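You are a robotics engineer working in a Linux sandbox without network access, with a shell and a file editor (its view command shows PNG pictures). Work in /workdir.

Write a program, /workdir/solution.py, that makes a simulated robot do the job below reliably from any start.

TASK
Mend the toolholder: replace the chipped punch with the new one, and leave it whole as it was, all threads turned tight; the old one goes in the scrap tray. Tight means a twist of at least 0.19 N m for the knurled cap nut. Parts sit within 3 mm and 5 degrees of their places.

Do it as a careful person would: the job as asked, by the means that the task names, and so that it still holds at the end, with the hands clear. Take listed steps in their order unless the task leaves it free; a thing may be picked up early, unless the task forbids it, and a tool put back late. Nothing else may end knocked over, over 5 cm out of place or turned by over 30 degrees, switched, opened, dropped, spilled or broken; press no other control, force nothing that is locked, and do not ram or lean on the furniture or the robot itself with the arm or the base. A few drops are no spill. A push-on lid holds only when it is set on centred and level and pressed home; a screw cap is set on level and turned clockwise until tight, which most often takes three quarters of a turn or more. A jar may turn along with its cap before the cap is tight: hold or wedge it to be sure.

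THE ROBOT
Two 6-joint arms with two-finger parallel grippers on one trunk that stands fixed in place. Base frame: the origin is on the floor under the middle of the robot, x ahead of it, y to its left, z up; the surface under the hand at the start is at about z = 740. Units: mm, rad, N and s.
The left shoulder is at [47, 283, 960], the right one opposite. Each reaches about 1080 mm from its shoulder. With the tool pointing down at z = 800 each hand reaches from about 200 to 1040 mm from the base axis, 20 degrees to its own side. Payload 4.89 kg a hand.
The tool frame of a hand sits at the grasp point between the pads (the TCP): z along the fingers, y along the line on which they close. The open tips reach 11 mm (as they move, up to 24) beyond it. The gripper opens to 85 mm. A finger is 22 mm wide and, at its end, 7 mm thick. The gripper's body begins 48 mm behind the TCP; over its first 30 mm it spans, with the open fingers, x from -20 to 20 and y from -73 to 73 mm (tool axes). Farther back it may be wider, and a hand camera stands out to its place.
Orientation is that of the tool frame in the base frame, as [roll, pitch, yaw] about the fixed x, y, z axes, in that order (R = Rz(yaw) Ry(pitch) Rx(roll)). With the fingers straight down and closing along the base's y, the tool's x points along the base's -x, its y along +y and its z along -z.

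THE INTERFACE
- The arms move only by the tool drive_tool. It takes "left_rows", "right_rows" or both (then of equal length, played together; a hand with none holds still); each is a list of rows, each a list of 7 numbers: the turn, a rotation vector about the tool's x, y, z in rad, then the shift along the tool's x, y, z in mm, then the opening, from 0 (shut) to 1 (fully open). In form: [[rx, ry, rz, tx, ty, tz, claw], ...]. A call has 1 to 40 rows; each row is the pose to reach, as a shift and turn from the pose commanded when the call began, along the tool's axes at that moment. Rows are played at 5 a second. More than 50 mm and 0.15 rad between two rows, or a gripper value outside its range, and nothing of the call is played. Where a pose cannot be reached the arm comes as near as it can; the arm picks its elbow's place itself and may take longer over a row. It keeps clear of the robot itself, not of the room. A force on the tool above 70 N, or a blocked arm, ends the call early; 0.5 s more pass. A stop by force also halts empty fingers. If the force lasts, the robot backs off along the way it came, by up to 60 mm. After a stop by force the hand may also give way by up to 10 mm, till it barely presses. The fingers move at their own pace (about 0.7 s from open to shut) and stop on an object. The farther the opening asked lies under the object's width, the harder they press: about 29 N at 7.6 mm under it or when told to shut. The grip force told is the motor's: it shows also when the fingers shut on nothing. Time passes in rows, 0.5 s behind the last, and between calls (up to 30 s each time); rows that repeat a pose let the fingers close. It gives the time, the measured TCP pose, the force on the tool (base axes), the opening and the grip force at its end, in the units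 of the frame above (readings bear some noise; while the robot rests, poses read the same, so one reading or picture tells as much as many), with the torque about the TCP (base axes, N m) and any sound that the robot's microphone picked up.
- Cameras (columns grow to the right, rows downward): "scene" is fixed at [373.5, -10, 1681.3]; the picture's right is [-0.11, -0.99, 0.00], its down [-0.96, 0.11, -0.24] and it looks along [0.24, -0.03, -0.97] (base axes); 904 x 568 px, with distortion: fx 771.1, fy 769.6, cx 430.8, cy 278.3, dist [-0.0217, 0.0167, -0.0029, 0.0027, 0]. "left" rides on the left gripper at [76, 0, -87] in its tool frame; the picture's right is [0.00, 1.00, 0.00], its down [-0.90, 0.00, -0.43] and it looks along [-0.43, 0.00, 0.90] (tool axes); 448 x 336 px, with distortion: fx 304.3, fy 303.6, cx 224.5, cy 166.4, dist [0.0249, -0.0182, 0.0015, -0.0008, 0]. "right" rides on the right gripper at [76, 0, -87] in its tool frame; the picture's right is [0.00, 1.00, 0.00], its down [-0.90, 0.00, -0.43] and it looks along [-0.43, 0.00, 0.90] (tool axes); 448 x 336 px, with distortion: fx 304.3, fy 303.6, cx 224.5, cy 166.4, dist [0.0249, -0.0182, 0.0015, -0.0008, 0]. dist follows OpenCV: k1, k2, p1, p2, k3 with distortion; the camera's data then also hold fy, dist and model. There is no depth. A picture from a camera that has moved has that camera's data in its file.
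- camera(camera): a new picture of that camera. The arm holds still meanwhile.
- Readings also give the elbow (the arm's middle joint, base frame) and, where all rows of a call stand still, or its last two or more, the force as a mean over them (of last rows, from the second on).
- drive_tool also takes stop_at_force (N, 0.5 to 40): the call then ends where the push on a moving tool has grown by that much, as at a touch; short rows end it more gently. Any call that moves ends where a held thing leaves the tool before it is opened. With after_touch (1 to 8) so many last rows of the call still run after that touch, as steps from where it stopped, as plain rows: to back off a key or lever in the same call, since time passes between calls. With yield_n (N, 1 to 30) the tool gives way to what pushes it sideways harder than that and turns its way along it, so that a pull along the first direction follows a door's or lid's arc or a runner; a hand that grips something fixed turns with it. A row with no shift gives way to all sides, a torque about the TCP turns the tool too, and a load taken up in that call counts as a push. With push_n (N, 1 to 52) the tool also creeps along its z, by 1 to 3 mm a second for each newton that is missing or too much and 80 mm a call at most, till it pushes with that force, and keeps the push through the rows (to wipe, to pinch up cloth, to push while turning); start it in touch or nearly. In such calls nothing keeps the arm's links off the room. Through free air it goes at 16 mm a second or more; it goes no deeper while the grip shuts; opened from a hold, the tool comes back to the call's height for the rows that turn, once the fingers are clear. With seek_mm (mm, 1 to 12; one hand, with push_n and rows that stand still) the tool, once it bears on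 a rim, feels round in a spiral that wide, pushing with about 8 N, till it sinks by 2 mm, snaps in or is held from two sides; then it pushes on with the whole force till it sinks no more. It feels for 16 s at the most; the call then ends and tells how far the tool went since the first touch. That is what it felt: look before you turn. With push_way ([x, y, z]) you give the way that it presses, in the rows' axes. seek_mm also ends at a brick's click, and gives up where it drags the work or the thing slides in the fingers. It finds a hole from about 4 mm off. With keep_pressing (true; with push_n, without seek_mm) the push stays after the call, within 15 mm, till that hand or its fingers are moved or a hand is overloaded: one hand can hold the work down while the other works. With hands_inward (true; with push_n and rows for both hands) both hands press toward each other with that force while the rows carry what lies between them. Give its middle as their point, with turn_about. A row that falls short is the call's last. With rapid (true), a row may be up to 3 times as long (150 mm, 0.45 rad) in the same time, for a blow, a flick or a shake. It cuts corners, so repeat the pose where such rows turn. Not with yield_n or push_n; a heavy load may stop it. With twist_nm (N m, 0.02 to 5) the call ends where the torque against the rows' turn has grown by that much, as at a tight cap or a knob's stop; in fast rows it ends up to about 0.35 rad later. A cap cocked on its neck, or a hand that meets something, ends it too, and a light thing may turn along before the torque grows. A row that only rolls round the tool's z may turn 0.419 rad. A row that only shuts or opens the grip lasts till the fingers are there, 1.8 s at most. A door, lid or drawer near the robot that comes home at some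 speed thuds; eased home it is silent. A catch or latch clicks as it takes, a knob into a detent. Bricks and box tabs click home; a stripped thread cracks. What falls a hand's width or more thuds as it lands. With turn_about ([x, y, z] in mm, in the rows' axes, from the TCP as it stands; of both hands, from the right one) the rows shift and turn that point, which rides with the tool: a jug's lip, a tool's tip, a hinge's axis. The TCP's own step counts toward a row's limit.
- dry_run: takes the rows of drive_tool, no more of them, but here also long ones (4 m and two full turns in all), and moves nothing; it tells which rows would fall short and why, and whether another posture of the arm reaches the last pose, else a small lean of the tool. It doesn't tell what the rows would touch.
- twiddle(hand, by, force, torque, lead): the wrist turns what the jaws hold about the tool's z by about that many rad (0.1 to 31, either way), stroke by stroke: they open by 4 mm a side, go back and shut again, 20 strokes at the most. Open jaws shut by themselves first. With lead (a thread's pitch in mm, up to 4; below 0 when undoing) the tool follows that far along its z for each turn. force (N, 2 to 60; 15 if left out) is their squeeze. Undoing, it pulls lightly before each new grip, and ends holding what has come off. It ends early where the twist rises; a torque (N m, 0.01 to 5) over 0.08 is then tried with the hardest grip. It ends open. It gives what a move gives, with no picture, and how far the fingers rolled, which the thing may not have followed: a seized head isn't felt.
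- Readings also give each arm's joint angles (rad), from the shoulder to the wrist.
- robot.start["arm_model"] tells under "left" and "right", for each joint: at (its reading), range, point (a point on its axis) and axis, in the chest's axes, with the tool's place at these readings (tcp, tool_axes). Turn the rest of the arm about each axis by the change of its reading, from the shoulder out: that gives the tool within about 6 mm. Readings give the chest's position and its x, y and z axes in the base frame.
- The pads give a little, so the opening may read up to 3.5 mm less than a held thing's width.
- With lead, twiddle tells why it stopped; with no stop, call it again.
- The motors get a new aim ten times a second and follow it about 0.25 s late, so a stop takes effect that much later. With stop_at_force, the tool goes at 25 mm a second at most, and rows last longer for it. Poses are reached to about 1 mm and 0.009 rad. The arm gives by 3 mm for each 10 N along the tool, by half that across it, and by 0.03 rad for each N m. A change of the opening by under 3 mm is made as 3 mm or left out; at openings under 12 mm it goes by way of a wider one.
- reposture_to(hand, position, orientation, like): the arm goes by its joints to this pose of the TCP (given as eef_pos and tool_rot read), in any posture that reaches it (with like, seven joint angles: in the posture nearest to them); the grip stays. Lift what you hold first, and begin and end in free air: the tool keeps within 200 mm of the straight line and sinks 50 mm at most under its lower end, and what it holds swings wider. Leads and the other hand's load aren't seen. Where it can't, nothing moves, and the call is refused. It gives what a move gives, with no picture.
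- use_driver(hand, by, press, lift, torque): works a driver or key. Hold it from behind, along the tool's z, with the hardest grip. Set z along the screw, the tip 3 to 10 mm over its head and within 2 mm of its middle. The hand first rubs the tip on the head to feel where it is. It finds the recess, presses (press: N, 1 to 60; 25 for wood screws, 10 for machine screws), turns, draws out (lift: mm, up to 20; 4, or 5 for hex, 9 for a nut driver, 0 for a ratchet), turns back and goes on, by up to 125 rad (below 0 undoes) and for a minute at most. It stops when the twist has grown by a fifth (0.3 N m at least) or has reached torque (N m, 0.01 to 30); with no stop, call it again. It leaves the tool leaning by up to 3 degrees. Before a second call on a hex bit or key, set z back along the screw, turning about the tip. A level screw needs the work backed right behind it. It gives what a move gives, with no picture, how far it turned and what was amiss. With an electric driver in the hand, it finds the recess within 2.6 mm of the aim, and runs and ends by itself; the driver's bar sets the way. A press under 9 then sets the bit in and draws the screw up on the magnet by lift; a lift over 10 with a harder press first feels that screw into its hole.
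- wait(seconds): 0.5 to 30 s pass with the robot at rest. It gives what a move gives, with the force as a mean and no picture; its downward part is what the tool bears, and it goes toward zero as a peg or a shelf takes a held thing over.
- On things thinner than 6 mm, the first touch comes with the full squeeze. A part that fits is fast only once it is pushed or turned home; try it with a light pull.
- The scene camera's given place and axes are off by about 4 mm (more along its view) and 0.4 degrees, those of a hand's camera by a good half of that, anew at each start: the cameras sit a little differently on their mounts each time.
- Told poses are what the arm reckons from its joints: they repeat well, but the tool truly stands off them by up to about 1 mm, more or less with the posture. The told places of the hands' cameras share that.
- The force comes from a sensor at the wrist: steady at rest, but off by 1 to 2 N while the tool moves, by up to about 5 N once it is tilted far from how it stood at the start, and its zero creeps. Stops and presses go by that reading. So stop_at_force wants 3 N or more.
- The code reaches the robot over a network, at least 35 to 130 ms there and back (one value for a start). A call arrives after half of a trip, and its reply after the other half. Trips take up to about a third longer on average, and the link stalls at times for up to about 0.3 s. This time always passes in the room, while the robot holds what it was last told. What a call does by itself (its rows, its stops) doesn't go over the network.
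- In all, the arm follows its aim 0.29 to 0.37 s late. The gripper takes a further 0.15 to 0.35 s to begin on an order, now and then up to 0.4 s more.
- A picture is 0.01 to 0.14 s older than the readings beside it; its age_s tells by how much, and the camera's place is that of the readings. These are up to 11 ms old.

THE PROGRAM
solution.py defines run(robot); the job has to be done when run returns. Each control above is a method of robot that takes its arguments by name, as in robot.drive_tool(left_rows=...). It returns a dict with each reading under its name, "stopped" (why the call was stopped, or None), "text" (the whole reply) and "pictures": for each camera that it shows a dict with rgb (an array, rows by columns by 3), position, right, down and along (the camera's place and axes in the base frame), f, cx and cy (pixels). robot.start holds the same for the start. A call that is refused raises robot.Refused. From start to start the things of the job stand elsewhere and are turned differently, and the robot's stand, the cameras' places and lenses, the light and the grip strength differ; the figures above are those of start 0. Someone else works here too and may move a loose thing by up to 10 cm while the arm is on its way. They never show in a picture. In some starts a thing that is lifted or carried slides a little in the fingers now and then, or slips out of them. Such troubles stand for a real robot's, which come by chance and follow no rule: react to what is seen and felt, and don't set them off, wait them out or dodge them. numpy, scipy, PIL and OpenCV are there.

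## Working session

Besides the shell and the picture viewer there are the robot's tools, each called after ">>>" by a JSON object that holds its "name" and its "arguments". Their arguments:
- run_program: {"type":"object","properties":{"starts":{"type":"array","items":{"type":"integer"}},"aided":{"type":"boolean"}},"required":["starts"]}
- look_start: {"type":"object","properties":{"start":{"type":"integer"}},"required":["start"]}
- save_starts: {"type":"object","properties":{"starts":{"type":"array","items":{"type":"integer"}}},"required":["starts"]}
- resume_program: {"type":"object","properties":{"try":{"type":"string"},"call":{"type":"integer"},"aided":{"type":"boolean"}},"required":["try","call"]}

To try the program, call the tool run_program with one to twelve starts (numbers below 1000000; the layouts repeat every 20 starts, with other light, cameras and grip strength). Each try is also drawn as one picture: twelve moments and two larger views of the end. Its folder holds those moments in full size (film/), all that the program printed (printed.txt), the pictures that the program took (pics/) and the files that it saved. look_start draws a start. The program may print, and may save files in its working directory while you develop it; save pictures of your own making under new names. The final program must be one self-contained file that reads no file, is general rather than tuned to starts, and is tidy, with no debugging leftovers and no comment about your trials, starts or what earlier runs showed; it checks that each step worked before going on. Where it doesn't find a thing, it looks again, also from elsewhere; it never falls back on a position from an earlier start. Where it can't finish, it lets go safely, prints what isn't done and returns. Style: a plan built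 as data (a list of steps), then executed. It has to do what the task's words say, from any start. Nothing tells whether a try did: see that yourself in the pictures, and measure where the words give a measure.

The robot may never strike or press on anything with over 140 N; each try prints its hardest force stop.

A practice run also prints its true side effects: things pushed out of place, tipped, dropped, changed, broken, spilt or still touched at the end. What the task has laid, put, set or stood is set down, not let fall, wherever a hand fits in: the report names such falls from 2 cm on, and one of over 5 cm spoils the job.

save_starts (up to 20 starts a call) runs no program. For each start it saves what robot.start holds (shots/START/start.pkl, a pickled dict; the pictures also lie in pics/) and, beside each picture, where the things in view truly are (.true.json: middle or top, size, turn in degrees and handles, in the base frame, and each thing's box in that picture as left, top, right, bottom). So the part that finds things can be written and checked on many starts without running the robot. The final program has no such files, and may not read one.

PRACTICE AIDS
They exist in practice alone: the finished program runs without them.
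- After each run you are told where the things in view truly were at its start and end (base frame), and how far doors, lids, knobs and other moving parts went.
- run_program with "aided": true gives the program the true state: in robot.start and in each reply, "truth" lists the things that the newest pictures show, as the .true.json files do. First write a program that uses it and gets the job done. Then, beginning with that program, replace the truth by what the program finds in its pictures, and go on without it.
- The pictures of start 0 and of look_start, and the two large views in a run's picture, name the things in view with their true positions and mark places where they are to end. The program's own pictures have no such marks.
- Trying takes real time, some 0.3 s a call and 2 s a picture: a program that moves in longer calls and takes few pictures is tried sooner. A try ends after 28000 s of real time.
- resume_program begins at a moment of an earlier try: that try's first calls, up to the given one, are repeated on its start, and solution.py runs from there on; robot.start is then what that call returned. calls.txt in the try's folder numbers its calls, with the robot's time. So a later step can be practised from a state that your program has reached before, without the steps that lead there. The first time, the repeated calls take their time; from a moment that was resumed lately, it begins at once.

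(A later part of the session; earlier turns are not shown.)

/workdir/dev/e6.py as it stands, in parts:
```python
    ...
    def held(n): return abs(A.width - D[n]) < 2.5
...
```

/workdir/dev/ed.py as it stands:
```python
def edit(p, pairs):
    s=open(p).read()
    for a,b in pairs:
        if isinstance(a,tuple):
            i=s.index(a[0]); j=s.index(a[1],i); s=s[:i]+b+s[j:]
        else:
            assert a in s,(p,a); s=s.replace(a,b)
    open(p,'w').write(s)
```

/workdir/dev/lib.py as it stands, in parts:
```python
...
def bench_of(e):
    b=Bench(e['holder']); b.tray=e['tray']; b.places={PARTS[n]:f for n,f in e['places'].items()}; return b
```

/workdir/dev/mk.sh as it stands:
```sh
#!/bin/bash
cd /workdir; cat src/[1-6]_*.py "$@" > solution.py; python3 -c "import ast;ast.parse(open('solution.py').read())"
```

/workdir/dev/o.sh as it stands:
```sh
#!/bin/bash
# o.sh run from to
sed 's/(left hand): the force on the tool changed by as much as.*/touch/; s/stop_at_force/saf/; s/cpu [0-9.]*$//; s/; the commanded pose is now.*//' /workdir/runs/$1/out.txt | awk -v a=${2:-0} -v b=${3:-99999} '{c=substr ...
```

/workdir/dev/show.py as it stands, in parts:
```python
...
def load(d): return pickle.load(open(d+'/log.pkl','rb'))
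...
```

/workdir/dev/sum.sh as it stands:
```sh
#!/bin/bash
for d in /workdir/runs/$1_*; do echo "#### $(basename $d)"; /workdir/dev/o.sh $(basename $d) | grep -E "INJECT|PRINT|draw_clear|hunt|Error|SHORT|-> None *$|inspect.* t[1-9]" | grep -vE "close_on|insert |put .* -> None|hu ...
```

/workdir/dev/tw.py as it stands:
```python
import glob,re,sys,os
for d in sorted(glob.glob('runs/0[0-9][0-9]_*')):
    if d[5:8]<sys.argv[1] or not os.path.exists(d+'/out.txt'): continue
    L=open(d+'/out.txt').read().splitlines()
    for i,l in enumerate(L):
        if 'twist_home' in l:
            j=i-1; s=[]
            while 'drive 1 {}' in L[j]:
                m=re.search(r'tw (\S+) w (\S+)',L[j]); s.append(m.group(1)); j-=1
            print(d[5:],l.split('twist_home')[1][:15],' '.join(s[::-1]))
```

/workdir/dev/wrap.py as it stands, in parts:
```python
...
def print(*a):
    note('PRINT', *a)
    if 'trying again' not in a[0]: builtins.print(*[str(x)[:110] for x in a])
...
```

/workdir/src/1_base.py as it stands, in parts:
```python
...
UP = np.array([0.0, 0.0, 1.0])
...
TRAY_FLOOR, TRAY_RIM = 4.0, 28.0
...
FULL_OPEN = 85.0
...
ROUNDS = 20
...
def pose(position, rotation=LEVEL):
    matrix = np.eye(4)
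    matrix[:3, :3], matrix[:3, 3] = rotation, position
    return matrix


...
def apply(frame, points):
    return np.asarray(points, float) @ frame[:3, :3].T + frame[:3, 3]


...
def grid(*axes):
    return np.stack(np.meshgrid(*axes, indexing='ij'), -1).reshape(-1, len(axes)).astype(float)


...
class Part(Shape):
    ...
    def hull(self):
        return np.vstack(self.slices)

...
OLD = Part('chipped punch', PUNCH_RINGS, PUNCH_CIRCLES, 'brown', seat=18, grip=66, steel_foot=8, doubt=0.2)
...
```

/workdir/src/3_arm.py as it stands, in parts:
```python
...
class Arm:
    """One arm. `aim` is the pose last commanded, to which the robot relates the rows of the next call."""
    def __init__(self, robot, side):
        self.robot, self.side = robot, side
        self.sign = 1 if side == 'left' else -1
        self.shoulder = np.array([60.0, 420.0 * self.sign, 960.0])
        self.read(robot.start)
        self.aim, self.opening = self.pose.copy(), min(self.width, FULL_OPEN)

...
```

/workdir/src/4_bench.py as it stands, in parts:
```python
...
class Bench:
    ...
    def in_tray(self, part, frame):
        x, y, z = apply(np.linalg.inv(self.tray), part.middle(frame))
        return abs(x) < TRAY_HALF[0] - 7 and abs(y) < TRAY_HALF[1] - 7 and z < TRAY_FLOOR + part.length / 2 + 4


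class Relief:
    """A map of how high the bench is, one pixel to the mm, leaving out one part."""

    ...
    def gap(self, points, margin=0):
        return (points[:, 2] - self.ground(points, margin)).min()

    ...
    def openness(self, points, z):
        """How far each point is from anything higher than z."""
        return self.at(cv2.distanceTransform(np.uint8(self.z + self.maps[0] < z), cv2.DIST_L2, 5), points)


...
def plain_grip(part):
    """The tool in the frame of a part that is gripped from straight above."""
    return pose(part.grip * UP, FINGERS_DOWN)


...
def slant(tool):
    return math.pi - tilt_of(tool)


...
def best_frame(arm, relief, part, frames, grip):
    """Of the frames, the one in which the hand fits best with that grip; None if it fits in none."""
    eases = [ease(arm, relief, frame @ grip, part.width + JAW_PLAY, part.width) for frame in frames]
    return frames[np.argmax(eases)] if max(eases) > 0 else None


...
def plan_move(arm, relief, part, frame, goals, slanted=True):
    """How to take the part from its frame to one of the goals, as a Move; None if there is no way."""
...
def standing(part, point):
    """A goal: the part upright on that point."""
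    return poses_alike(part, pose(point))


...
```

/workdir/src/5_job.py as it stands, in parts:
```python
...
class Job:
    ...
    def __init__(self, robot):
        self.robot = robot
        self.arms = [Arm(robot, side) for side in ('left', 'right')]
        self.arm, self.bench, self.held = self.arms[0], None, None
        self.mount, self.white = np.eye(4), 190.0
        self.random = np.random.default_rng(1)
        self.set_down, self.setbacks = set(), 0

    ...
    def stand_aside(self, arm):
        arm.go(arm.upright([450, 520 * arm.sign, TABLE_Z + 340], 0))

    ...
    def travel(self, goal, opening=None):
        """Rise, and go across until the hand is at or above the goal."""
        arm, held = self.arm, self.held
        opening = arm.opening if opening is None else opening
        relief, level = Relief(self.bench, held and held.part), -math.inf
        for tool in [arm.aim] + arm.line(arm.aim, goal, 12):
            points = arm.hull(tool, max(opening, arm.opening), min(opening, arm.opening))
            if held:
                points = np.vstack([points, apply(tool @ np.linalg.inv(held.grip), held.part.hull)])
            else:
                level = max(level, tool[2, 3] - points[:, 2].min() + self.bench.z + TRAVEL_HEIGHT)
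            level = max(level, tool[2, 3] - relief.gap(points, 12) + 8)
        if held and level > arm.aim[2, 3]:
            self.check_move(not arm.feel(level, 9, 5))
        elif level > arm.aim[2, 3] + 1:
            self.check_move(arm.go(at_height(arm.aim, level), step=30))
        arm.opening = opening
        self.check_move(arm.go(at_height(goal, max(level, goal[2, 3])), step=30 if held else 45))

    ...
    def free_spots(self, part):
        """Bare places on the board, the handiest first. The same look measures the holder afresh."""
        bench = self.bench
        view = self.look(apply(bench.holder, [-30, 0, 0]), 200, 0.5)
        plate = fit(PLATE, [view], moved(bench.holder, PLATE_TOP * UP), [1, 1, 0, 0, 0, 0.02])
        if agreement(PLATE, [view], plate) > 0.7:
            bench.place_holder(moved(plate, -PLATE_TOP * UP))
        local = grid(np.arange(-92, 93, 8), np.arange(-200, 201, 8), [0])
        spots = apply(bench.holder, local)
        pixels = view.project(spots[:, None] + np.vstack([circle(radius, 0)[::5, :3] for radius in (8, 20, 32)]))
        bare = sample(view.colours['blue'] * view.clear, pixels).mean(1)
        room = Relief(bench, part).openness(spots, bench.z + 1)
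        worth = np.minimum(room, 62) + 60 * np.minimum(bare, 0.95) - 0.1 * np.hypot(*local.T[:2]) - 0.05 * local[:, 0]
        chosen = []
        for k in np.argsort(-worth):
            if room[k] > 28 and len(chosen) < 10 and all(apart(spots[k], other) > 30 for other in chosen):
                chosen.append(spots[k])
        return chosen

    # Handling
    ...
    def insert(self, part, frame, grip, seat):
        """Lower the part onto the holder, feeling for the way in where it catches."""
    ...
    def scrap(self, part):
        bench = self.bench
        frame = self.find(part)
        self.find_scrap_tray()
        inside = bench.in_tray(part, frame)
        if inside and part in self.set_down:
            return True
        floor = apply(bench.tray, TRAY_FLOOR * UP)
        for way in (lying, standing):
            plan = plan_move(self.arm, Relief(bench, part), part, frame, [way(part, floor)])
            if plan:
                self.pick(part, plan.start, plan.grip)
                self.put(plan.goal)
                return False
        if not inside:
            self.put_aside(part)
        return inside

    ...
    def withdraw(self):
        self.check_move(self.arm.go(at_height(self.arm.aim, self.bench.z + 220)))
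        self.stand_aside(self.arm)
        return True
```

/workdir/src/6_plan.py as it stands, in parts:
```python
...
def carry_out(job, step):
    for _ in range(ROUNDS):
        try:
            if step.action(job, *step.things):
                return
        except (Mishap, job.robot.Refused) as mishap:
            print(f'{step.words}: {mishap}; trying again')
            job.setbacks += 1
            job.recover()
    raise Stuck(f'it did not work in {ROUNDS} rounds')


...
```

```bash
cd /workdir && dev/o.sh 023_start103 110 185 | grep -v "candidates\|recognise" | cut -c1-160; dev/o.sh 021_start24 128 146 | grep -v "candidates\|recognise"| cut -c1-220;  dev/o.sh 023_start104 128 146 | grep -v "candidates\|recognise"| cut -c1-220
```

```text
[113 243] inspect new punch [936.3 124.8 751.9] t0 -> [936.7 125.  751.9] t0 TRUE [937.0, 125.0, 789.0] t0 err [-0.3 -0.  -0.1] 
[117 253]    drive 22 {'saf': 6} [933.4, 124.7, 790.2] F [0.9, 0.1, -0.1] tw 0.02 w 23.1  
[118 254]    drive 1 {} [933.3, 125.5, 790.4] F [0.8, 0.1, -0.1] tw 0.0 w 12.0  
[118 254] close_on new punch [936.7 125.  751.9] t0 -> None  
[119 255]    drive 2 {'saf': 9} [933.3, 125.4, 797.8] F [0.5, -0.1, -1.5] tw 0.0 w 12.0  
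[121 257]    drive 1 {'saf': 5} [930.4, 165.3, 800.5] F [0.4, -0.3, -1.3] tw 0.0 w 12.0  
[122 260]    drive 13 {'saf': 4} [929.8, 165.1, 790.3] F [0.7, -0.4, 0.3] tw 0.03 w 12.0 stopped in row 8 touch
[123 261]    drive 1 {} [929.7, 165.1, 790.3] F [0.3, -0.3, -0.6] tw 0.04 w 23.9  
[123 261] put [933.5 165.  751.9] t0 -> None  
[128 268] inspect new punch [933.5 165.  751.9] t0 -> [932.9 164.9 751.9] t0 TRUE [933.0, 165.0, 789.0] t0 err [-0.1 -0.1 -0.1] 
[132 278]    drive 22 {'saf': 6} [929.5, 164.8, 790.3] F [0.7, -0.3, -0.2] tw 0.03 w 23.9  
[133 280]    drive 1 {} [929.5, 164.8, 790.3] F [0.7, -0.6, 0.0] tw 0.03 w 12.0  
[133 280] close_on new punch [932.9 164.9 751.9] t0 -> None  
[134 281]    drive 2 {'saf': 9} [929.5, 165.3, 798.5] F [0.5, 0.0, -1.6] tw 0.0 w 12.0  
[136 283]    drive 1 {'saf': 5} [947.0, 132.9, 800.7] F [0.6, -0.3, -1.3] tw 0.01 w 12.0  
[137 285]    drive 13 {'saf': 4} [946.4, 133.0, 790.4] F [0.4, -0.2, 0.5] tw 0.04 w 12.0 stopped in row 8 touch
[138 286]    drive 1 {} [946.4, 133.0, 790.4] F [0.7, -0.2, -0.1] tw 0.03 w 23.9  
[138 286] put [949.9 133.2 751.9] t0 -> None  
[143 293] inspect new punch [949.9 133.2 751.9] t0 -> [949.2 132.7 751.9] t0 TRUE [950.0, 133.0, 789.0] t0 err [-0.8 -0.3 -0.1] 
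[147 304]    drive 22 {'saf': 6} [946.1, 132.7, 790.7] F [0.8, 0.1, -0.6] tw 0.01 w 23.7  
[148 305]    drive 1 {} [946.1, 132.6, 790.7] F [1.0, -0.2, -0.5] tw 0.01 w 12.0  
[148 305] close_on new punch [949.2 132.7 751.9] t0 -> None  
[149 306]    drive 2 {'saf': 9} [946.0, 132.9, 798.8] F [0.7, -0.2, -1.7] tw 0.0 w 12.0  
[151 308]    drive 1 {'saf': 5} [921.8, 172.9, 801.1] F [0.9, 0.0, -2.1] tw 0.0 w 12.0  
[152 310]    drive 14 {'saf': 4} [922.0, 172.6, 790.5] F [0.7, -0.1, -0.5] tw 0.02 w 12.0 stopped in row 9 touch
[153 312]    drive 1 {} [921.9, 172.6, 790.4] F [0.3, -0.2, -0.7] tw 0.02 w 23.9  
[153 312] put [925.2 172.8 751.9] t0 -> None  
[158 319] inspect new punch [925.2 172.8 751.9] t0 -> [925.3 172.4 751.9] t0 TRUE [926.0, 172.0, 789.0] t0 err [-0.7  0.4 -0.1] 
[162 329]    drive 21 {'saf': 6} [925.9, 172.3, 791.3] F [0.2, 0.3, -0.3] tw 0.03 w 23.7  
[163 330]    drive 1 {} [925.9, 172.2, 791.4] F [0.4, 0.2, 0.0] tw 0.03 w 12.0  
[163 330] close_on new punch [925.3 172.4 751.9] t0 -> None  
[164 331]    drive 2 {'saf': 9} [925.8, 171.7, 799.1] F [0.4, 0.1, -2.3] tw 0.01 w 12.0  
[166 334]    drive 1 {'saf': 5} [869.2, 259.8, 801.7] F [0.6, 0.6, -1.7] tw 0.0 w 12.0  
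[167 336]    drive 13 {'saf': 4} [869.0, 259.8, 791.4] F [0.9, 0.4, -0.5] tw 0.01 w 12.0 stopped in row 8 touch
[168 337]    drive 1 {} [869.0, 259.8, 791.4] F [0.5, 0.4, -0.4] tw 0.01 w 23.9  
[168 337] put [868.2 260.  751.9] t0 -> None  
[173 343] inspect new punch [868.2 260.  751.9] t0 -> [868.5 259.3 751.9] t0 TRUE [869.0, 259.0, 789.0] t0 err [-0.5  0.3 -0.1] 
[176 351]    drive 16 {'saf': 6} [868.8, 259.2, 817.4] F [0.4, 0.9, -0.7] tw 0.02 w 23.7  
[177 353]    drive 1 {} [868.8, 259.3, 817.5] F [0.4, 1.0, -0.6] tw 0.02 w 12.0  
[177 353] close_on new punch [868.5 259.3 751.9] t0 -> None  
[178 356]    drive 11 {'saf': 9} [868.4, 259.2, 869.6] F [-0.1, 0.4, -2.1] tw 0.01 w 12.0  
[180 361]    drive 14 {'saf': 6} [859.7, 60.1, 835.3] F [0.1, 0.3, 0.0] tw 0.03 w 12.0 stopped in row 14 touch
[181 363]    drive 1 {} [859.8, 60.1, 835.3] F [0.1, 0.4, -0.6] tw 0.03 w 23.9  
[181 363] insert new punch [868.5 259.3 751.9] t0 [ 0.  0. 66.] t180 [859.1  59.9 769.9] t0 -> None  
[184 368]    drive 12 {'saf': 4} [858.9, 60.1, 867.7] F [0.2, 0.5, 0.4] tw 0.02 w 0.0 stopped in row 12 touch
[184 368] gauge 0 92 -> 92.00  
[184 368] == put the sleeve back
[129 278] inspect sleeve [574.8 275.7 752. ] t0 -> [575.2 274.7 752. ] t0 TRUE [575.0, 275.0, 767.0] t0 err [ 0.2 -0.3  0. ] 
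[132 288]    drive 20 {'saf': 6} [575.7, 274.9, 795.9] F [0.2, 0.4, -0.1] tw 0.0 w 33.2  
[133 289]    drive 1 {} [575.6, 274.9, 795.9] F [0.3, 0.4, 0.0] tw 0.0 w 21.1  
[133 289] close_on sleeve [575.2 274.7 752. ] t0 -> None  
[134 294]    drive 20 {'saf': 9} [575.0, 275.0, 895.3] F [-0.1, -0.1, -1.7] tw -0.01 w 21.1  
[136 301]    drive 27 {'saf': 6} [661.2, 109.1, 837.8] F [-1.0, 0.7, -1.7] tw -0.01 w 21.1 stopped in row 22 touch
[137 309]    drive 3 {'push_n': 8, 'seek_mm': 4} [659.7, 110.0, 821.3] F [0.4, -0.2, -1.0] tw -0.02 w 21.1 stopped in row 3 (left hand): it sank and bears again, or is held from two sides
[138 310]    drive 2 {'saf': 6} [659.7, 110.1, 821.2] F [0.4, -0.1, -1.2] tw -0.01 w 21.1 stopped in row 2 touch
[139 311]    drive 1 {} [659.6, 110.0, 821.2] F [0.5, 0.0, -1.3] tw -0.01 w 32.5  
[139 311] insert sleeve [575.2 274.7 752. ] t0 [ 0.  0. 44.] t180 [660.3 108.5 778. ] t0 -> None  
[142 319]    drive 24 {'saf': 4} [660.5, 108.6, 831.8] F [0.8, 0.1, 1.2] tw -0.01 w 15.2 stopped in row 24 touch
[142 319] gauge 15 56 -> 55.70  
[142 319] == put the washer back
[129 282] inspect sleeve [573.6 276.  752.3] t0 -> [574.2 275.8 752.3] t0 TRUE [574.0, 276.0, 767.0] t0 err [ 0.2 -0.2  0.3] 
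[132 291]    drive 20 {'saf': 6} [574.8, 275.4, 796.3] F [-0.4, 0.9, 0.5] tw 0.01 w 32.9  
[133 293]    drive 1 {} [574.8, 275.3, 796.3] F [-1.0, 0.7, 0.8] tw 0.01 w 21.1  
[133 293] close_on sleeve [574.2 275.8 752.3] t0 -> None  
[134 297]    drive 20 {'saf': 9} [573.8, 275.4, 896.7] F [-1.2, 0.0, -0.6] tw -0.02 w 21.1  
[136 305]    drive 27 {'saf': 6} [661.5, 109.3, 838.7] F [-0.6, 0.5, -0.2] tw -0.02 w 21.1 stopped in row 22 touch
[137 314]    drive 3 {'push_n': 8, 'seek_mm': 4} [662.8, 110.5, 820.5] F [-1.0, 0.1, 0.3] tw 0.01 w 21.1 stopped in row 3 (left hand): it sank and bears again, or is held from two sides
[138 316]    drive 2 {'saf': 6} [662.8, 110.4, 820.3] F [-1.2, -0.3, 1.2] tw -0.01 w 21.1 stopped in row 2 touch
[139 317]    drive 1 {} [662.8, 110.4, 820.3] F [-1.1, 0.2, 0.9] tw -0.01 w 32.6  
[139 317] insert sleeve [574.2 275.8 752.3] t0 [ 0.  0. 44.] t180 [660.3 109.4 778.3] t0 -> None  
[142 325]    drive 24 {'saf': 4} [660.5, 109.2, 832.2] F [-1.1, 0.4, 1.4] tw 0.0 w 15.5 stopped in row 24 touch
[142 325] gauge 15 56 -> 55.80  
[142 325] == put the washer back
```

```bash
cd /workdir && cat > /tmp/e.py <<'EOF'
import sys; sys.path.insert(0,'dev')
from ed import edit
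edit('src/5_job.py',[
("""        relief, level = Relief(self.bench, held and held.part), -math.inf
""","""        relief, level = Relief(self.bench, held and held.part), -math.inf
        sliding = held.part.length / 5 if held else 0
"""),
("relief.gap(points, 12) + 8)","relief.gap(points, 12) + 8 + sliding)"),
("""        \"\"\"Rise, and go across until the hand is at or above the goal.\"\"\"""","""        \"\"\"Rise, and go across until the hand is at or above the goal. A held part may slide down a little.\"\"\""""),
("""        \"\"\"Bare places on the board, the handiest first. The same look measures the holder afresh.\"\"\"
        bench = self.bench
""","""        \"\"\"Bare places on the board in easy reach, the handiest first. The same look measures the holder afresh.\"\"\"
        bench = self.bench
"""),
("""        room = Relief(bench, part).openness(spots, bench.z + 1)
""","""        relief = Relief(bench, part)
        room = relief.openness(spots, bench.z + 1)
"""),
("""                chosen.append(spots[k])
        return chosen
""","""                if best_frame(self.arm, relief, part, standing(part, spots[k])[::4], plain_grip(part)) is not None:
                    chosen.append(spots[k])
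        return chosen
"""),
("""        if inside and part in self.set_down:
            return True
        floor = apply(bench.tray, TRAY_FLOOR * UP)
        for way in (lying, standing):
""","""        if inside and (part in self.set_down and bench.below_rim(part, frame) or self.round > 3):
            return True
        floor = apply(bench.tray, TRAY_FLOOR * UP)
        lengthwise = math.degrees(math.atan2(bench.tray[1, 1], bench.tray[0, 1])) + grid((0, 180), (-40, -20, 0, 20, 40))
        for way in (partial(lying, headings=lengthwise.sum(1)), lying, standing):
"""),
("self.set_down, self.setbacks = set(), 0","self.set_down, self.setbacks, self.round = set(), 0, 0"),
])
edit('src/5_job.py',[("""        lengthwise = math.degrees(math.atan2(bench.tray[1, 1], bench.tray[0, 1])) + grid((0, 180), (-40, -20, 0, 20, 40))
        for way in (partial(lying, headings=lengthwise.sum(1)), lying, standing):
""","""        lengthwise = math.degrees(math.atan2(bench.tray[1, 1], bench.tray[0, 1])) + np.r_[-40:41:20, 140:221:20]
        for way in (partial(lying, headings=lengthwise), lying, standing):
""")])
edit('src/4_bench.py',[("""z < TRAY_FLOOR + part.length / 2 + 4
""","""z < TRAY_FLOOR + part.length / 2 + 4

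    def below_rim(self, part, frame):
        return apply(frame, part.hull)[:, 2].max() < self.z + TRAY_RIM + 6
""")])
edit('src/6_plan.py',[("for _ in range(ROUNDS):","for job.round in range(ROUNDS):")])
EOF
python3 /tmp/e.py && dev/mk.sh dev/wrap.py && awk 'length>120{print FILENAME": "FNR": "length}' src/*; cat > dev/t1.py <<'EOF'
from lib import *
class R: start=pickle.load(open(glob.glob('shots/0/start.pkl')[0],'rb'))
arm=Arm(R,'left')
for d in sorted(glob.glob('runs/023_*')+glob.glob('runs/018_*')):
    e=[e for e in load(d) if 'lay the' in e['step']][0]; bench=bench_of(e); part=OLD
    floor = apply(bench.tray, TRAY_FLOOR * UP)
    lengthwise = math.degrees(math.atan2(bench.tray[1, 1], bench.tray[0, 1])) + np.r_[-40:41:20, 140:221:20]
    out=[]
    for way in (partial(lying, headings=lengthwise), lying):
        t=time.time(); p=plan_move(arm,Relief(bench,part),part,bench.places[part],[way(part,floor)])
        out.append(p and 'head %.0f slant %.0f %.0f grip %s room %d %d t %.1f'%(math.degrees(math.atan2(p.goal[1,2],p.goal[0,2])),math.degrees(slant(p.start@p.grip)),math.degrees(slant(p.goal@p.grip)),p.grip[:3,3].round(),Relief(bench,part).room(arm.hull(p.start@p.grip,24,12)),Relief(bench,part).room(arm.hull(p.goal@p.grip,24,12)),time.time()-t))
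    print(d[5:],*out,sep=' | ')
EOF
python3 dev/t1.py
```

```text
018_start14 | head 70 slant 60 34 grip [-20.   0.  52.] room 12 12 t 4.6 | head 180 slant 45 49 grip [-19.   0.  59.] room 12 3 t 4.8
018_start15 | head 70 slant 60 34 grip [-20.   0.  52.] room 12 12 t 5.4 | head 180 slant 45 49 grip [-19.   0.  59.] room 12 3 t 5.3
018_start16 | head 110 slant 60 34 grip [-20.   0.  52.] room 12 12 t 5.7 | head 180 slant 45 49 grip [-19.   0.  59.] room 12 3 t 5.6
018_start17 | head 70 slant 60 34 grip [-20.   0.  52.] room 12 12 t 5.2 | head 180 slant 45 49 grip [-19.   0.  59.] room 12 3 t 5.2
018_start19 | head 70 slant 60 34 grip [-20.   0.  52.] room 12 12 t 5.4 | head 180 slant 45 49 grip [-19.   0.  59.] room 12 3 t 5.3
018_start23 | head 90 slant 60 34 grip [-20.   0.  52.] room 12 12 t 3.6 | head 180 slant 45 49 grip [-19.   0.  59.] room 12 3 t 3.3
023_start100 | head 69 slant 60 34 grip [-20.   0.  52.] room 12 12 t 5.4 | head 180 slant 45 49 grip [-19.   0.  59.] room 12 3 t 5.2
023_start101 | head 70 slant 60 34 grip [-20.   0.  52.] room 12 12 t 5.1 | head 180 slant 45 49 grip [-19.   0.  59.] room 12 3 t 5.0
023_start102 | head 70 slant 60 34 grip [-20.   0.  52.] room 12 12 t 4.8 | head 180 slant 45 49 grip [-19.   0.  59.] room 12 3 t 4.7
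023_start103 | head 90 slant 60 34 grip [-20.   0.  52.] room 12 12 t 3.4 | head 180 slant 45 49 grip [-19.   0.  59.] room 12 3 t 3.5
023_start104 | head 70 slant 60 34 grip [-20.   0.  52.] room 12 12 t 5.7 | head 180 slant 45 49 grip [-19.   0.  59.] room 12 3 t 5.6
023_start105 | head 70 slant 60 34 grip [-20.   0.  52.] room 12 12 t 5.3 | head 180 slant 45 49 grip [-19.   0.  59.] room 12 3 t 5.3
023_start106 | head 70 slant 60 34 grip [-20.   0.  52.] room 12 12 t 4.8 | head 180 slant 45 49 grip [-19.   0.  59.] room 12 3 t 4.6
023_start107 | head 70 slant 60 34 grip [-20.   0.  52.] room 12 12 t 4.0 | head 180 slant 45 49 grip [-19.   0.  59.] room 12 3 t 3.9
023_start108 | head 110 slant 60 34 grip [-20.   0.  52.] room 12 12 t 5.6 | head 180 slant 45 49 grip [-19.   0.  59.] room 12 3 t 5.4
023_start109 | head 70 slant 60 34 grip [-20.   0.  52.] room 12 12 t 5.4 | head 180 slant 45 49 grip [-19.   0.  59.] room 12 3 t 5.3
023_start110 | head 70 slant 60 34 grip [-20.   0.  52.] room 12 12 t 5.5 | head 180 slant 45 49 grip [-19.   0.  59.] room 12 3 t 5.4
023_start111 | head 70 slant 60 34 grip [-20.   0.  52.] room 12 12 t 5.2 | head 180 slant 45 49 grip [-19.   0.  59.] room 12 3 t 5.2
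```

>>> {"name": "run_program", "arguments": {"starts": [100,103,112,113,114,115,116,117,118,119,122,127], "aided": true}}

```text
start 100: the program ran to its end; ended at 566 s after 233 calls; force stops 0; side effects: none; picture: runs/024_start100/film.png
truly, at the start (base frame, mm): punch middle [629.0, 145.0, 789.0], turned 171.0 degrees; knurled cap nut middle [610.0, 10.0, 805.0], turned -90.0 degrees; chipped punch middle [610.0, 10.0, 807.0], turned -90.0 degrees; holder scrap top [620.0, -185.0, 756.0], turned -90.0 degrees; scrap tray middle [620.0, -185.0, 766.0], turned -90.0 degrees; toolholder middle [610.0, 10.0, 774.0], turned -90.0 degrees; toolholder board middle [610.0, 10.0, 749.0], turned -90.0 degrees; toolholder leaflet middle [866.0, -9.0, 873.0], turned -89.0 degrees
truly, at the end (base frame, mm): punch middle [610.0, 9.0, 807.0], turned 169.0 degrees; knurled cap nut middle [610.0, 9.0, 804.0], turned -167.0 degrees; chipped punch middle [620.0, -186.0, 764.0], turned -22.0 degrees; holder scrap top [620.0, -185.0, 756.0], turned -90.0 degrees; cloth middle [526.0, -670.0, 761.0], its own corners [[436.0, -755.0, 750.0], [436.0, -649.0, 747.0], [604.0, -665.0, 741.0], [538.0, -773.0, 746.0]], 23% lying open
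The toolholder is mended.

start 103: the program ran to its end; ended at 527 s after 236 calls; force stops 0; side effects: none; picture: runs/024_start103/film.png
truly, at the start (base frame, mm): punch middle [937.0, 125.0, 789.0], turned 66.0 degrees; knurled cap nut middle [860.0, 60.0, 805.0], turned -90.0 degrees; chipped punch middle [860.0, 60.0, 807.0], turned -90.0 degrees; holder scrap top [870.0, -135.0, 756.0], turned -90.0 degrees
truly, at the end (base frame, mm): punch middle [860.0, 60.0, 807.0], turned 65.0 degrees; knurled cap nut middle [860.0, 60.0, 804.0], turned 174.0 degrees; chipped punch middle [864.0, -134.0, 765.0], turned -1.0 degrees; holder scrap top [870.0, -135.0, 756.0], turned -90.0 degrees
The toolholder is mended.

start 112: the program ran to its end; ended at 543 s after 238 calls; force stops 0; side effects: none; picture: runs/024_start112/film.png
truly, at the start (base frame, mm): punch middle [687.0, 141.0, 789.0], turned -97.0 degrees; knurled cap nut middle [660.0, 60.0, 805.0], turned -90.0 degrees; chipped punch middle [660.0, 60.0, 807.0], turned -90.0 degrees; holder scrap top [670.0, -135.0, 756.0], turned -90.0 degrees; scrap tray middle [670.0, -135.0, 766.0], turned -90.0 degrees; toolholder middle [660.0, 60.0, 774.0], turned -90.0 degrees; toolholder board middle [660.0, 60.0, 749.0], turned -90.0 degrees
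truly, at the end (base frame, mm): punch middle [660.0, 60.0, 807.0], turned -99.0 degrees; knurled cap nut middle [660.0, 60.0, 804.0], turned 179.0 degrees; chipped punch middle [674.0, -137.0, 765.0], turned -22.0 degrees; holder scrap top [670.0, -135.0, 756.0], turned -90.0 degrees; cloth middle [576.0, -620.0, 761.0], its own corners [[486.0, -705.0, 750.0], [486.0, -599.0, 747.0], [654.0, -615.0, 741.0], [588.0, -723.0, 746.0]], 23% lying open
The toolholder is mended.

start 113: the program ran to its end; ended at 543 s after 247 calls; force stops 0; side effects: none; picture: runs/024_start113/film.png
truly, at the start (base frame, mm): punch middle [644.0, 229.0, 789.0], turned 102.0 degrees; knurled cap nut middle [660.0, 10.0, 805.0], turned -90.0 degrees; chipped punch middle [660.0, 10.0, 807.0], turned -90.0 degrees; holder scrap top [670.0, -185.0, 756.0], turned -90.0 degrees; scrap tray middle [670.0, -185.0, 766.0], turned -90.0 degrees; toolholder leaflet middle [912.0, 51.0, 873.0], turned -92.0 degrees; toolholder middle [660.0, 10.0, 774.0], turned -90.0 degrees; toolholder board middle [660.0, 10.0, 749.0], turned -90.0 degrees
truly, at the end (base frame, mm): punch middle [660.0, 10.0, 807.0], turned 100.0 degrees; knurled cap nut middle [660.0, 10.0, 804.0], turned 177.0 degrees; chipped punch middle [669.0, -187.0, 764.0], turned -21.0 degrees; holder scrap top [670.0, -185.0, 756.0], turned -90.0 degrees; cloth middle [576.0, -670.0, 761.0], its own corners [[486.0, -755.0, 750.0], [486.0, -649.0, 747.0], [654.0, -664.0, 741.0], [588.0, -773.0, 746.0]], 23% lying open
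The toolholder is mended.

start 114: the program ran to its end; ended at 557 s after 238 calls; force stops 0; side effects: none; picture: runs/024_start114/film.png
truly, at the start (base frame, mm): punch middle [736.0, -102.0, 789.0], turned 27.0 degrees; knurled cap nut middle [660.0, -40.0, 805.0], turned -90.0 degrees; chipped punch middle [660.0, -40.0, 807.0], turned -90.0 degrees; holder scrap top [670.0, -235.0, 756.0], turned -90.0 degrees; scrap tray middle [670.0, -235.0, 766.0], turned -90.0 degrees; toolholder middle [660.0, -40.0, 774.0], turned -90.0 degrees; toolholder board middle [660.0, -40.0, 749.0], turned -90.0 degrees
truly, at the end (base frame, mm): punch middle [660.0, -41.0, 807.0], turned 26.0 degrees; knurled cap nut middle [660.0, -40.0, 804.0], turned -163.0 degrees; chipped punch middle [671.0, -236.0, 765.0], turned -22.0 degrees; holder scrap top [670.0, -235.0, 756.0], turned -90.0 degrees; cloth middle [576.0, -720.0, 761.0], its own corners [[486.0, -805.0, 750.0], [486.0, -699.0, 747.0], [654.0, -715.0, 741.0], [588.0, -823.0, 746.0]], 23% lying open
The toolholder is mended.

start 115: the program ran to its end; ended at 517 s after 220 calls; force stops 0; side effects: none; picture: runs/024_start115/film.png
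truly, at the start (base frame, mm): punch middle [659.0, 160.0, 789.0], turned -121.0 degrees; knurled cap nut middle [660.0, 60.0, 805.0], turned -90.0 degrees; chipped punch middle [660.0, 60.0, 807.0], turned -90.0 degrees; holder scrap top [670.0, -135.0, 756.0], turned -90.0 degrees; scrap tray middle [670.0, -135.0, 766.0], turned -90.0 degrees; toolholder leaflet middle [918.0, 141.0, 873.0], turned -88.0 degrees; toolholder middle [660.0, 60.0, 774.0], turned -90.0 degrees; toolholder board middle [660.0, 60.0, 749.0], turned -90.0 degrees
truly, at the end (base frame, mm): punch middle [660.0, 60.0, 807.0], turned -121.0 degrees; knurled cap nut middle [660.0, 60.0, 804.0], turned -175.0 degrees; chipped punch middle [668.0, -136.0, 764.0], turned -22.0 degrees; holder scrap top [670.0, -135.0, 756.0], turned -90.0 degrees; cloth middle [576.0, -620.0, 761.0], its own corners [[486.0, -705.0, 750.0], [486.0, -599.0, 747.0], [654.0, -615.0, 741.0], [588.0, -723.0, 746.0]], 23% lying open
The toolholder is mended.

start 116: the program ran to its end; ended at 540 s after 226 calls; force stops 0; side effects: none; picture: runs/024_start116/film.png
truly, at the start (base frame, mm): punch middle [641.0, -33.0, 789.0], turned 50.0 degrees; knurled cap nut middle [610.0, 60.0, 805.0], turned -90.0 degrees; chipped punch middle [610.0, 60.0, 807.0], turned -90.0 degrees; holder scrap top [620.0, -135.0, 756.0], turned -90.0 degrees; scrap tray middle [620.0, -135.0, 766.0], turned -90.0 degrees; toolholder middle [610.0, 60.0, 774.0], turned -90.0 degrees; toolholder board middle [610.0, 60.0, 749.0], turned -90.0 degrees; toolholder leaflet middle [866.0, 35.0, 873.0], turned -88.0 degrees
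truly, at the end (base frame, mm): punch middle [610.0, 60.0, 807.0], turned 63.0 degrees; knurled cap nut middle [610.0, 60.0, 804.0], turned -180.0 degrees; chipped punch middle [625.0, -133.0, 765.0], turned 18.0 degrees; holder scrap top [620.0, -135.0, 756.0], turned -90.0 degrees; cloth middle [526.0, -620.0, 761.0], its own corners [[436.0, -705.0, 750.0], [436.0, -599.0, 747.0], [604.0, -615.0, 741.0], [538.0, -723.0, 746.0]], 23% lying open
The toolholder is mended.

start 117: the program ran to its end; ended at 504 s after 227 calls; force stops 0; side effects: none; picture: runs/024_start117/film.png
truly, at the start (base frame, mm): punch middle [620.0, 168.0, 789.0], turned -17.0 degrees; knurled cap nut middle [610.0, 10.0, 805.0], turned -90.0 degrees; chipped punch middle [610.0, 10.0, 807.0], turned -90.0 degrees; holder scrap top [620.0, -185.0, 756.0], turned -90.0 degrees; scrap tray middle [620.0, -185.0, 766.0], turned -90.0 degrees; toolholder middle [610.0, 10.0, 774.0], turned -90.0 degrees; toolholder board middle [610.0, 10.0, 749.0], turned -90.0 degrees; toolholder leaflet middle [870.0, 4.0, 873.0], turned -92.0 degrees
truly, at the end (base frame, mm): punch middle [610.0, 11.0, 807.0], turned -14.0 degrees; knurled cap nut middle [610.0, 11.0, 804.0], turned -166.0 degrees; chipped punch middle [622.0, -186.0, 765.0], turned -21.0 degrees; holder scrap top [620.0, -185.0, 756.0], turned -90.0 degrees; cloth middle [526.0, -670.0, 761.0], its own corners [[436.0, -755.0, 750.0], [436.0, -649.0, 747.0], [604.0, -664.0, 741.0], [538.0, -773.0, 746.0]], 23% lying open
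The toolholder is mended.

start 118: the program ran to its end; ended at 558 s after 236 calls; force stops 0; side effects: none; picture: runs/024_start118/film.png
truly, at the start (base frame, mm): punch middle [775.0, 204.0, 771.0], turned -17.0 degrees; knurled cap nut middle [610.0, 10.0, 805.0], turned -90.0 degrees; chipped punch middle [610.0, 10.0, 807.0], turned -90.0 degrees; holder scrap top [620.0, -185.0, 756.0], turned -90.0 degrees; scrap tray middle [620.0, -185.0, 766.0], turned -90.0 degrees; toolholder middle [610.0, 10.0, 774.0], turned -90.0 degrees; toolholder board middle [610.0, 10.0, 749.0], turned -90.0 degrees; toolholder leaflet middle [876.0, 10.0, 873.0], turned -90.0 degrees
truly, at the end (base frame, mm): punch middle [610.0, 10.0, 807.0], turned -28.0 degrees; knurled cap nut middle [610.0, 10.0, 804.0], turned -165.0 degrees; chipped punch middle [613.0, -199.0, 764.0], turned -21.0 degrees; holder scrap top [620.0, -185.0, 756.0], turned -90.0 degrees; cloth middle [526.0, -670.0, 761.0], its own corners [[436.0, -755.0, 750.0], [436.0, -649.0, 747.0], [604.0, -665.0, 741.0], [538.0, -773.0, 746.0]], 23% lying open
The toolholder is mended.

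start 119: the program ran to its end; ended at 549 s after 249 calls; force stops 0; side effects: none; picture: runs/024_start119/film.png
truly, at the start (base frame, mm): punch middle [751.0, 330.0, 789.0], turned 174.0 degrees; knurled cap nut middle [660.0, 110.0, 805.0], turned -90.0 degrees; chipped punch middle [660.0, 110.0, 807.0], turned -90.0 degrees; holder scrap top [670.0, -85.0, 756.0], turned -90.0 degrees; scrap tray middle [670.0, -85.0, 766.0], turned -90.0 degrees; toolholder middle [660.0, 110.0, 774.0], turned -90.0 degrees; toolholder board middle [660.0, 110.0, 749.0], turned -90.0 degrees; toolholder leaflet middle [916.0, 103.0, 873.0], turned -88.0 degrees
truly, at the end (base frame, mm): knurled cap nut middle [660.0, 110.0, 804.0], turned 172.0 degrees; chipped punch middle [674.0, -86.0, 765.0], turned -22.0 degrees; holder scrap top [670.0, -85.0, 756.0], turned -90.0 degrees; cloth middle [576.0, -570.0, 761.0], its own corners [[486.0, -655.0, 750.0], [486.0, -549.0, 747.0], [654.0, -564.0, 741.0], [588.0, -673.0, 746.0]], 23% lying open
The toolholder is mended.

start 122: the program ran to its end; ended at 581 s after 250 calls; force stops 0; side effects: none; picture: runs/024_start122/film.png
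truly, at the start (base frame, mm): punch middle [673.0, -165.0, 789.0], turned 19.0 degrees; knurled cap nut middle [610.0, -90.0, 805.0], turned -90.0 degrees; chipped punch middle [610.0, -90.0, 807.0], turned -90.0 degrees; holder scrap top [620.0, -285.0, 756.0], turned -90.0 degrees; toolholder middle [610.0, -90.0, 774.0], turned -90.0 degrees; scrap tray middle [620.0, -285.0, 766.0], turned -90.0 degrees; toolholder board middle [610.0, -90.0, 749.0], turned -90.0 degrees
truly, at the end (base frame, mm): punch middle [610.0, -90.0, 807.0], turned 34.0 degrees; knurled cap nut middle [610.0, -90.0, 804.0], turned -163.0 degrees; chipped punch middle [616.0, -284.0, 765.0], turned -22.0 degrees; holder scrap top [620.0, -285.0, 756.0], turned -90.0 degrees; cloth middle [526.0, -770.0, 761.0], its own corners [[436.0, -855.0, 750.0], [436.0, -749.0, 747.0], [604.0, -764.0, 741.0], [538.0, -873.0, 746.0]], 23% lying open; scrap tray middle [620.0, -285.0, 766.0], turned -90.0 degrees
The toolholder is mended.

start 127: the program ran to its end; ended at 531 s after 229 calls; force stops 0; side effects: none; picture: runs/024_start127/film.png
truly, at the start (base frame, mm): punch middle [729.0, 80.0, 789.0], turned -56.0 degrees; knurled cap nut middle [710.0, -90.0, 805.0], turned -90.0 degrees; chipped punch middle [710.0, -90.0, 807.0], turned -90.0 degrees; holder scrap top [720.0, -285.0, 756.0], turned -90.0 degrees; scrap tray middle [720.0, -285.0, 766.0], turned -90.0 degrees; toolholder middle [710.0, -90.0, 774.0], turned -90.0 degrees; toolholder board middle [710.0, -90.0, 749.0], turned -90.0 degrees
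truly, at the end (base frame, mm): punch middle [710.0, -90.0, 807.0], turned -57.0 degrees; knurled cap nut middle [710.0, -90.0, 804.0], turned -169.0 degrees; chipped punch middle [715.0, -284.0, 765.0], turned -22.0 degrees; holder scrap top [720.0, -285.0, 756.0], turned -90.0 degrees; cloth middle [626.0, -770.0, 761.0], its own corners [[536.0, -855.0, 750.0], [536.0, -749.0, 747.0], [704.0, -764.0, 741.0], [638.0, -873.0, 746.0]], 23% lying open
The toolholder is mended.
```

```bash
cd /workdir && dev/sum.sh 024 | grep -v "inspect chipped punch.*t94 ->.*t94" | grep -v mended | grep -vE "inspect new punch.* t[0-9] (1.00 )?->.* t0 TRUE" | cut -c1-160; grep -h "slip\|slid" runs/024_*/out.txt | cut -c1-200; python3 dev/tw.py 024; dev/o.sh 024_start119 | grep -E "gauge|=="
```

```text
#### 024_start100
#### 024_start103
#### 024_start112
[134 297]  put the sleeve back: the jaws did not close on the sleeve
#### 024_start113
[23 38] inspect new punch [895.  -90.1 749.2] t46 1.00 -> None  
#### 024_start114
[166 387]  set the cap nut on: the jaws did not close on the cap nut
#### 024_start115
#### 024_start116
#### 024_start117
#### 024_start118
[22 37] inspect new punch [745.5 202.8 750. ] t57 1.00 -> [747.2 205.1 747.9] t48 TRUE [775.0, 204.0, 771.0] t49 err [-0.2  1.   1.5] 
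[112 260] inspect new punch [747.2 205.1 747.9] t48 -> [747.  205.  747.9] t48 TRUE [775.0, 204.0, 771.0] t49 err [-0.3  0.9  1.5] 
#### 024_start119
[163 351]  put the washer back: the jaws did not close on the washer
#### 024_start122
#### 024_start127
[134 314] PRINT put the sleeve back: the sleeve slipped out; trying again
[125 272] PRINT put in the new punch: the new punch slipped out; trying again
[67 145] PRINT take off the washer: the washer slipped out; trying again
[149 340] PRINT put the sleeve back: the sleeve slipped out; trying again
024_start100  -0.01 -> True  0.15 0.2 0.24 0.25 0.28 0.32 0.36 0.42
024_start103  0.00 -> True   0.18 0.15 0.2 0.27 0.28 0.35 0.35 0.42
024_start112  -0.01 -> True  0.14 0.13 0.18 0.13 0.21 0.24 0.18 0.34 0.39 0.41
024_start113  -0.01 -> True  0.12 0.15 0.19 0.2 0.24 0.15 0.3 0.33 0.39 0.38 0.54
024_start114  0.01 -> True   0.17 0.16 0.24 0.28 0.28 0.29 0.29 0.36 0.37 0.43
024_start115  -0.01 -> True  0.17 0.2 0.3 0.26 0.34 0.42
024_start116  -0.01 -> True  0.15 0.13 0.12 0.19 0.2 0.25 0.2 0.35 0.41
024_start117  0.03 -> True   0.19 0.22 0.25 0.28 0.29 0.3 0.37 0.3 0.29 0.21 0.2 0.21 0.29 0.42 0.49
024_start118  -0.01 -> True  0.17 0.16 0.23 0.18 0.16 0.32 0.33 0.38 0.41
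024_start119  0.01 -> True   0.17 0.19 0.15 0.24 0.3 0.25 0.39 0.44
024_start122  -0.02 -> True  0.16 0.12 0.13 0.16 0.19 0.18 0.18 0.32 0.37 0.39
024_start127  -0.02 -> True  0.15 0.21 0.16 0.27 0.3 0.23 0.37 0.39
[0 0] == find the toolholder
[18 33] gauge 15 61.40 -> 70.23  
[18 33] == find the scrap tray
[30 44] == find the new punch
[36 52] == unscrew the cap nut and put it aside
[39 61] gauge 15 69.40 -> 69.50  
[71 141] == take off the washer
[74 150] gauge 15 64 -> 64.00  
[85 172] == take off the sleeve
[88 180] gauge 15 56 -> 56.10  
[99 205] == lay the chipped punch in the scrap tray
[102 211] gauge 0 92 -> 91.70  
[122 259] == put in the new punch
[137 292] gauge 0 92 -> 91.90  
[137 292] == put the sleeve back
[153 332] gauge 15 56 -> 55.90  
[153 332] == put the washer back
[184 398] gauge 15 64 -> 64.00  
[184 398] == set the cap nut on
[200 438] gauge 15 69.40 -> 75.50  
[200 438] == turn the cap nut tight
[239 534] gauge 15 69.40 -> 68.80  
[239 534] == see that the chipped punch still lies in the tray
[247 544] == take the hand away
```

View /workdir/runs/024_start119/film.png

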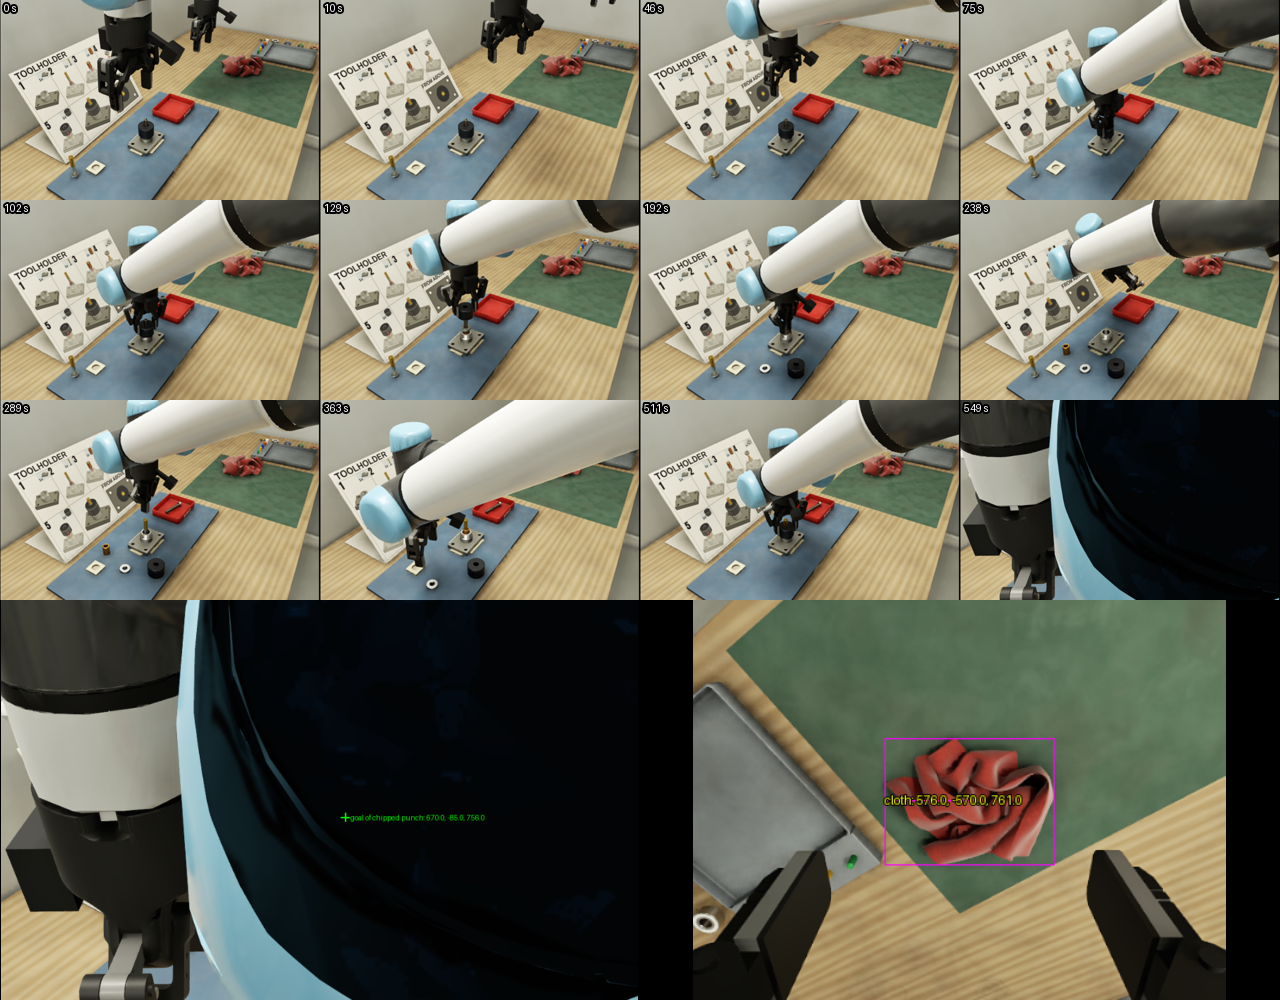

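```bash
cd /workdir && cat > /tmp/e.py <<'EOF'
import sys; sys.path.insert(0,'dev')
from ed import edit
edit('src/5_job.py',[
("""        self.stand_aside(self.arm)
        return True
""","""        self.travel(self.arm.home, FULL_OPEN)
        return True
""")])
edit('src/3_arm.py',[("self.aim, self.opening = self.pose.copy(), min(self.width, FULL_OPEN)","self.home, self.aim, self.opening = self.pose.copy(), self.pose.copy(), min(self.width, FULL_OPEN)")])
EOF
python3 /tmp/e.py && dev/mk.sh dev/wrap.py dev/inj.py; python3 - <<'EOF'
import pickle,glob
for s in range(20):
    f=glob.glob(f'/workdir/shots/{s}/start.pkl')
    if f: d=pickle.load(open(f[0],'rb')); print(s,d['left_eef_pos'],d['left_tool_rot'],d['right_eef_pos'])
EOF
```

```text
0 [505.5, 241.5, 1092.6] [3.142, 0.0, 3.141] [612.9, -230.1, 1027.8]
1 [529.7, 268.6, 1066.4] [-3.141, 0.0, 3.141] [596.6, -271.0, 1096.1]
2 [552.9, 89.6, 1006.0] [3.142, 0.0, -3.141] [612.6, -461.4, 1056.5]
3 [653.9, 372.8, 1080.5] [3.141, 0.0, -3.141] [621.7, -188.5, 1031.7]
4 [570.8, 329.8, 1049.4] [3.141, 0.0, -3.14] [696.3, -242.2, 1020.7]
5 [621.1, 393.8, 1092.6] [3.14, 0.002, -3.14] [544.6, -133.7, 1001.1]
6 [561.4, 199.7, 1086.5] [-3.142, 0.0, 3.141] [698.2, -388.6, 1034.2]
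7 [576.9, 214.2, 1005.2] [-3.141, 0.0, 3.141] [592.9, -429.8, 1033.2]
8 [557.9, 348.7, 1033.0] [3.141, 0.0, 3.142] [581.4, -224.1, 1060.7]
9 [691.9, 313.5, 1043.4] [-3.141, 0.0, 3.142] [619.8, -242.1, 1008.0]
10 [641.6, 282.5, 1013.0] [3.141, 0.002, -3.141] [535.3, -166.5, 1087.5]
11 [654.2, 282.8, 1100.3] [-3.142, 0.002, -3.141] [528.1, -188.8, 1047.5]
12 [667.5, 326.0, 994.6] [3.142, 0.002, 3.141] [603.0, -206.6, 1064.8]
13 [623.0, 352.1, 1024.7] [3.141, 0.0, -3.141] [519.8, -210.1, 1044.8]
14 [547.9, 119.4, 1044.1] [-3.141, 0.0, -3.14] [593.9, -317.8, 1100.0]
15 [598.9, 234.7, 1028.3] [-3.141, 0.002, -3.141] [517.0, -215.7, 1039.5]
16 [664.7, 334.3, 1040.9] [3.141, 0.0, -3.141] [537.6, -158.6, 1016.4]
17 [647.1, 300.7, 1011.1] [3.142, 0.0, -3.142] [605.0, -207.8, 1043.6]
18 [529.2, 274.2, 1013.2] [-3.14, 0.0, -3.14] [582.2, -301.8, 1096.9]
19 [526.1, 385.7, 1013.1] [-3.141, 0.0, -3.142] [531.5, -178.0, 1031.0]
```

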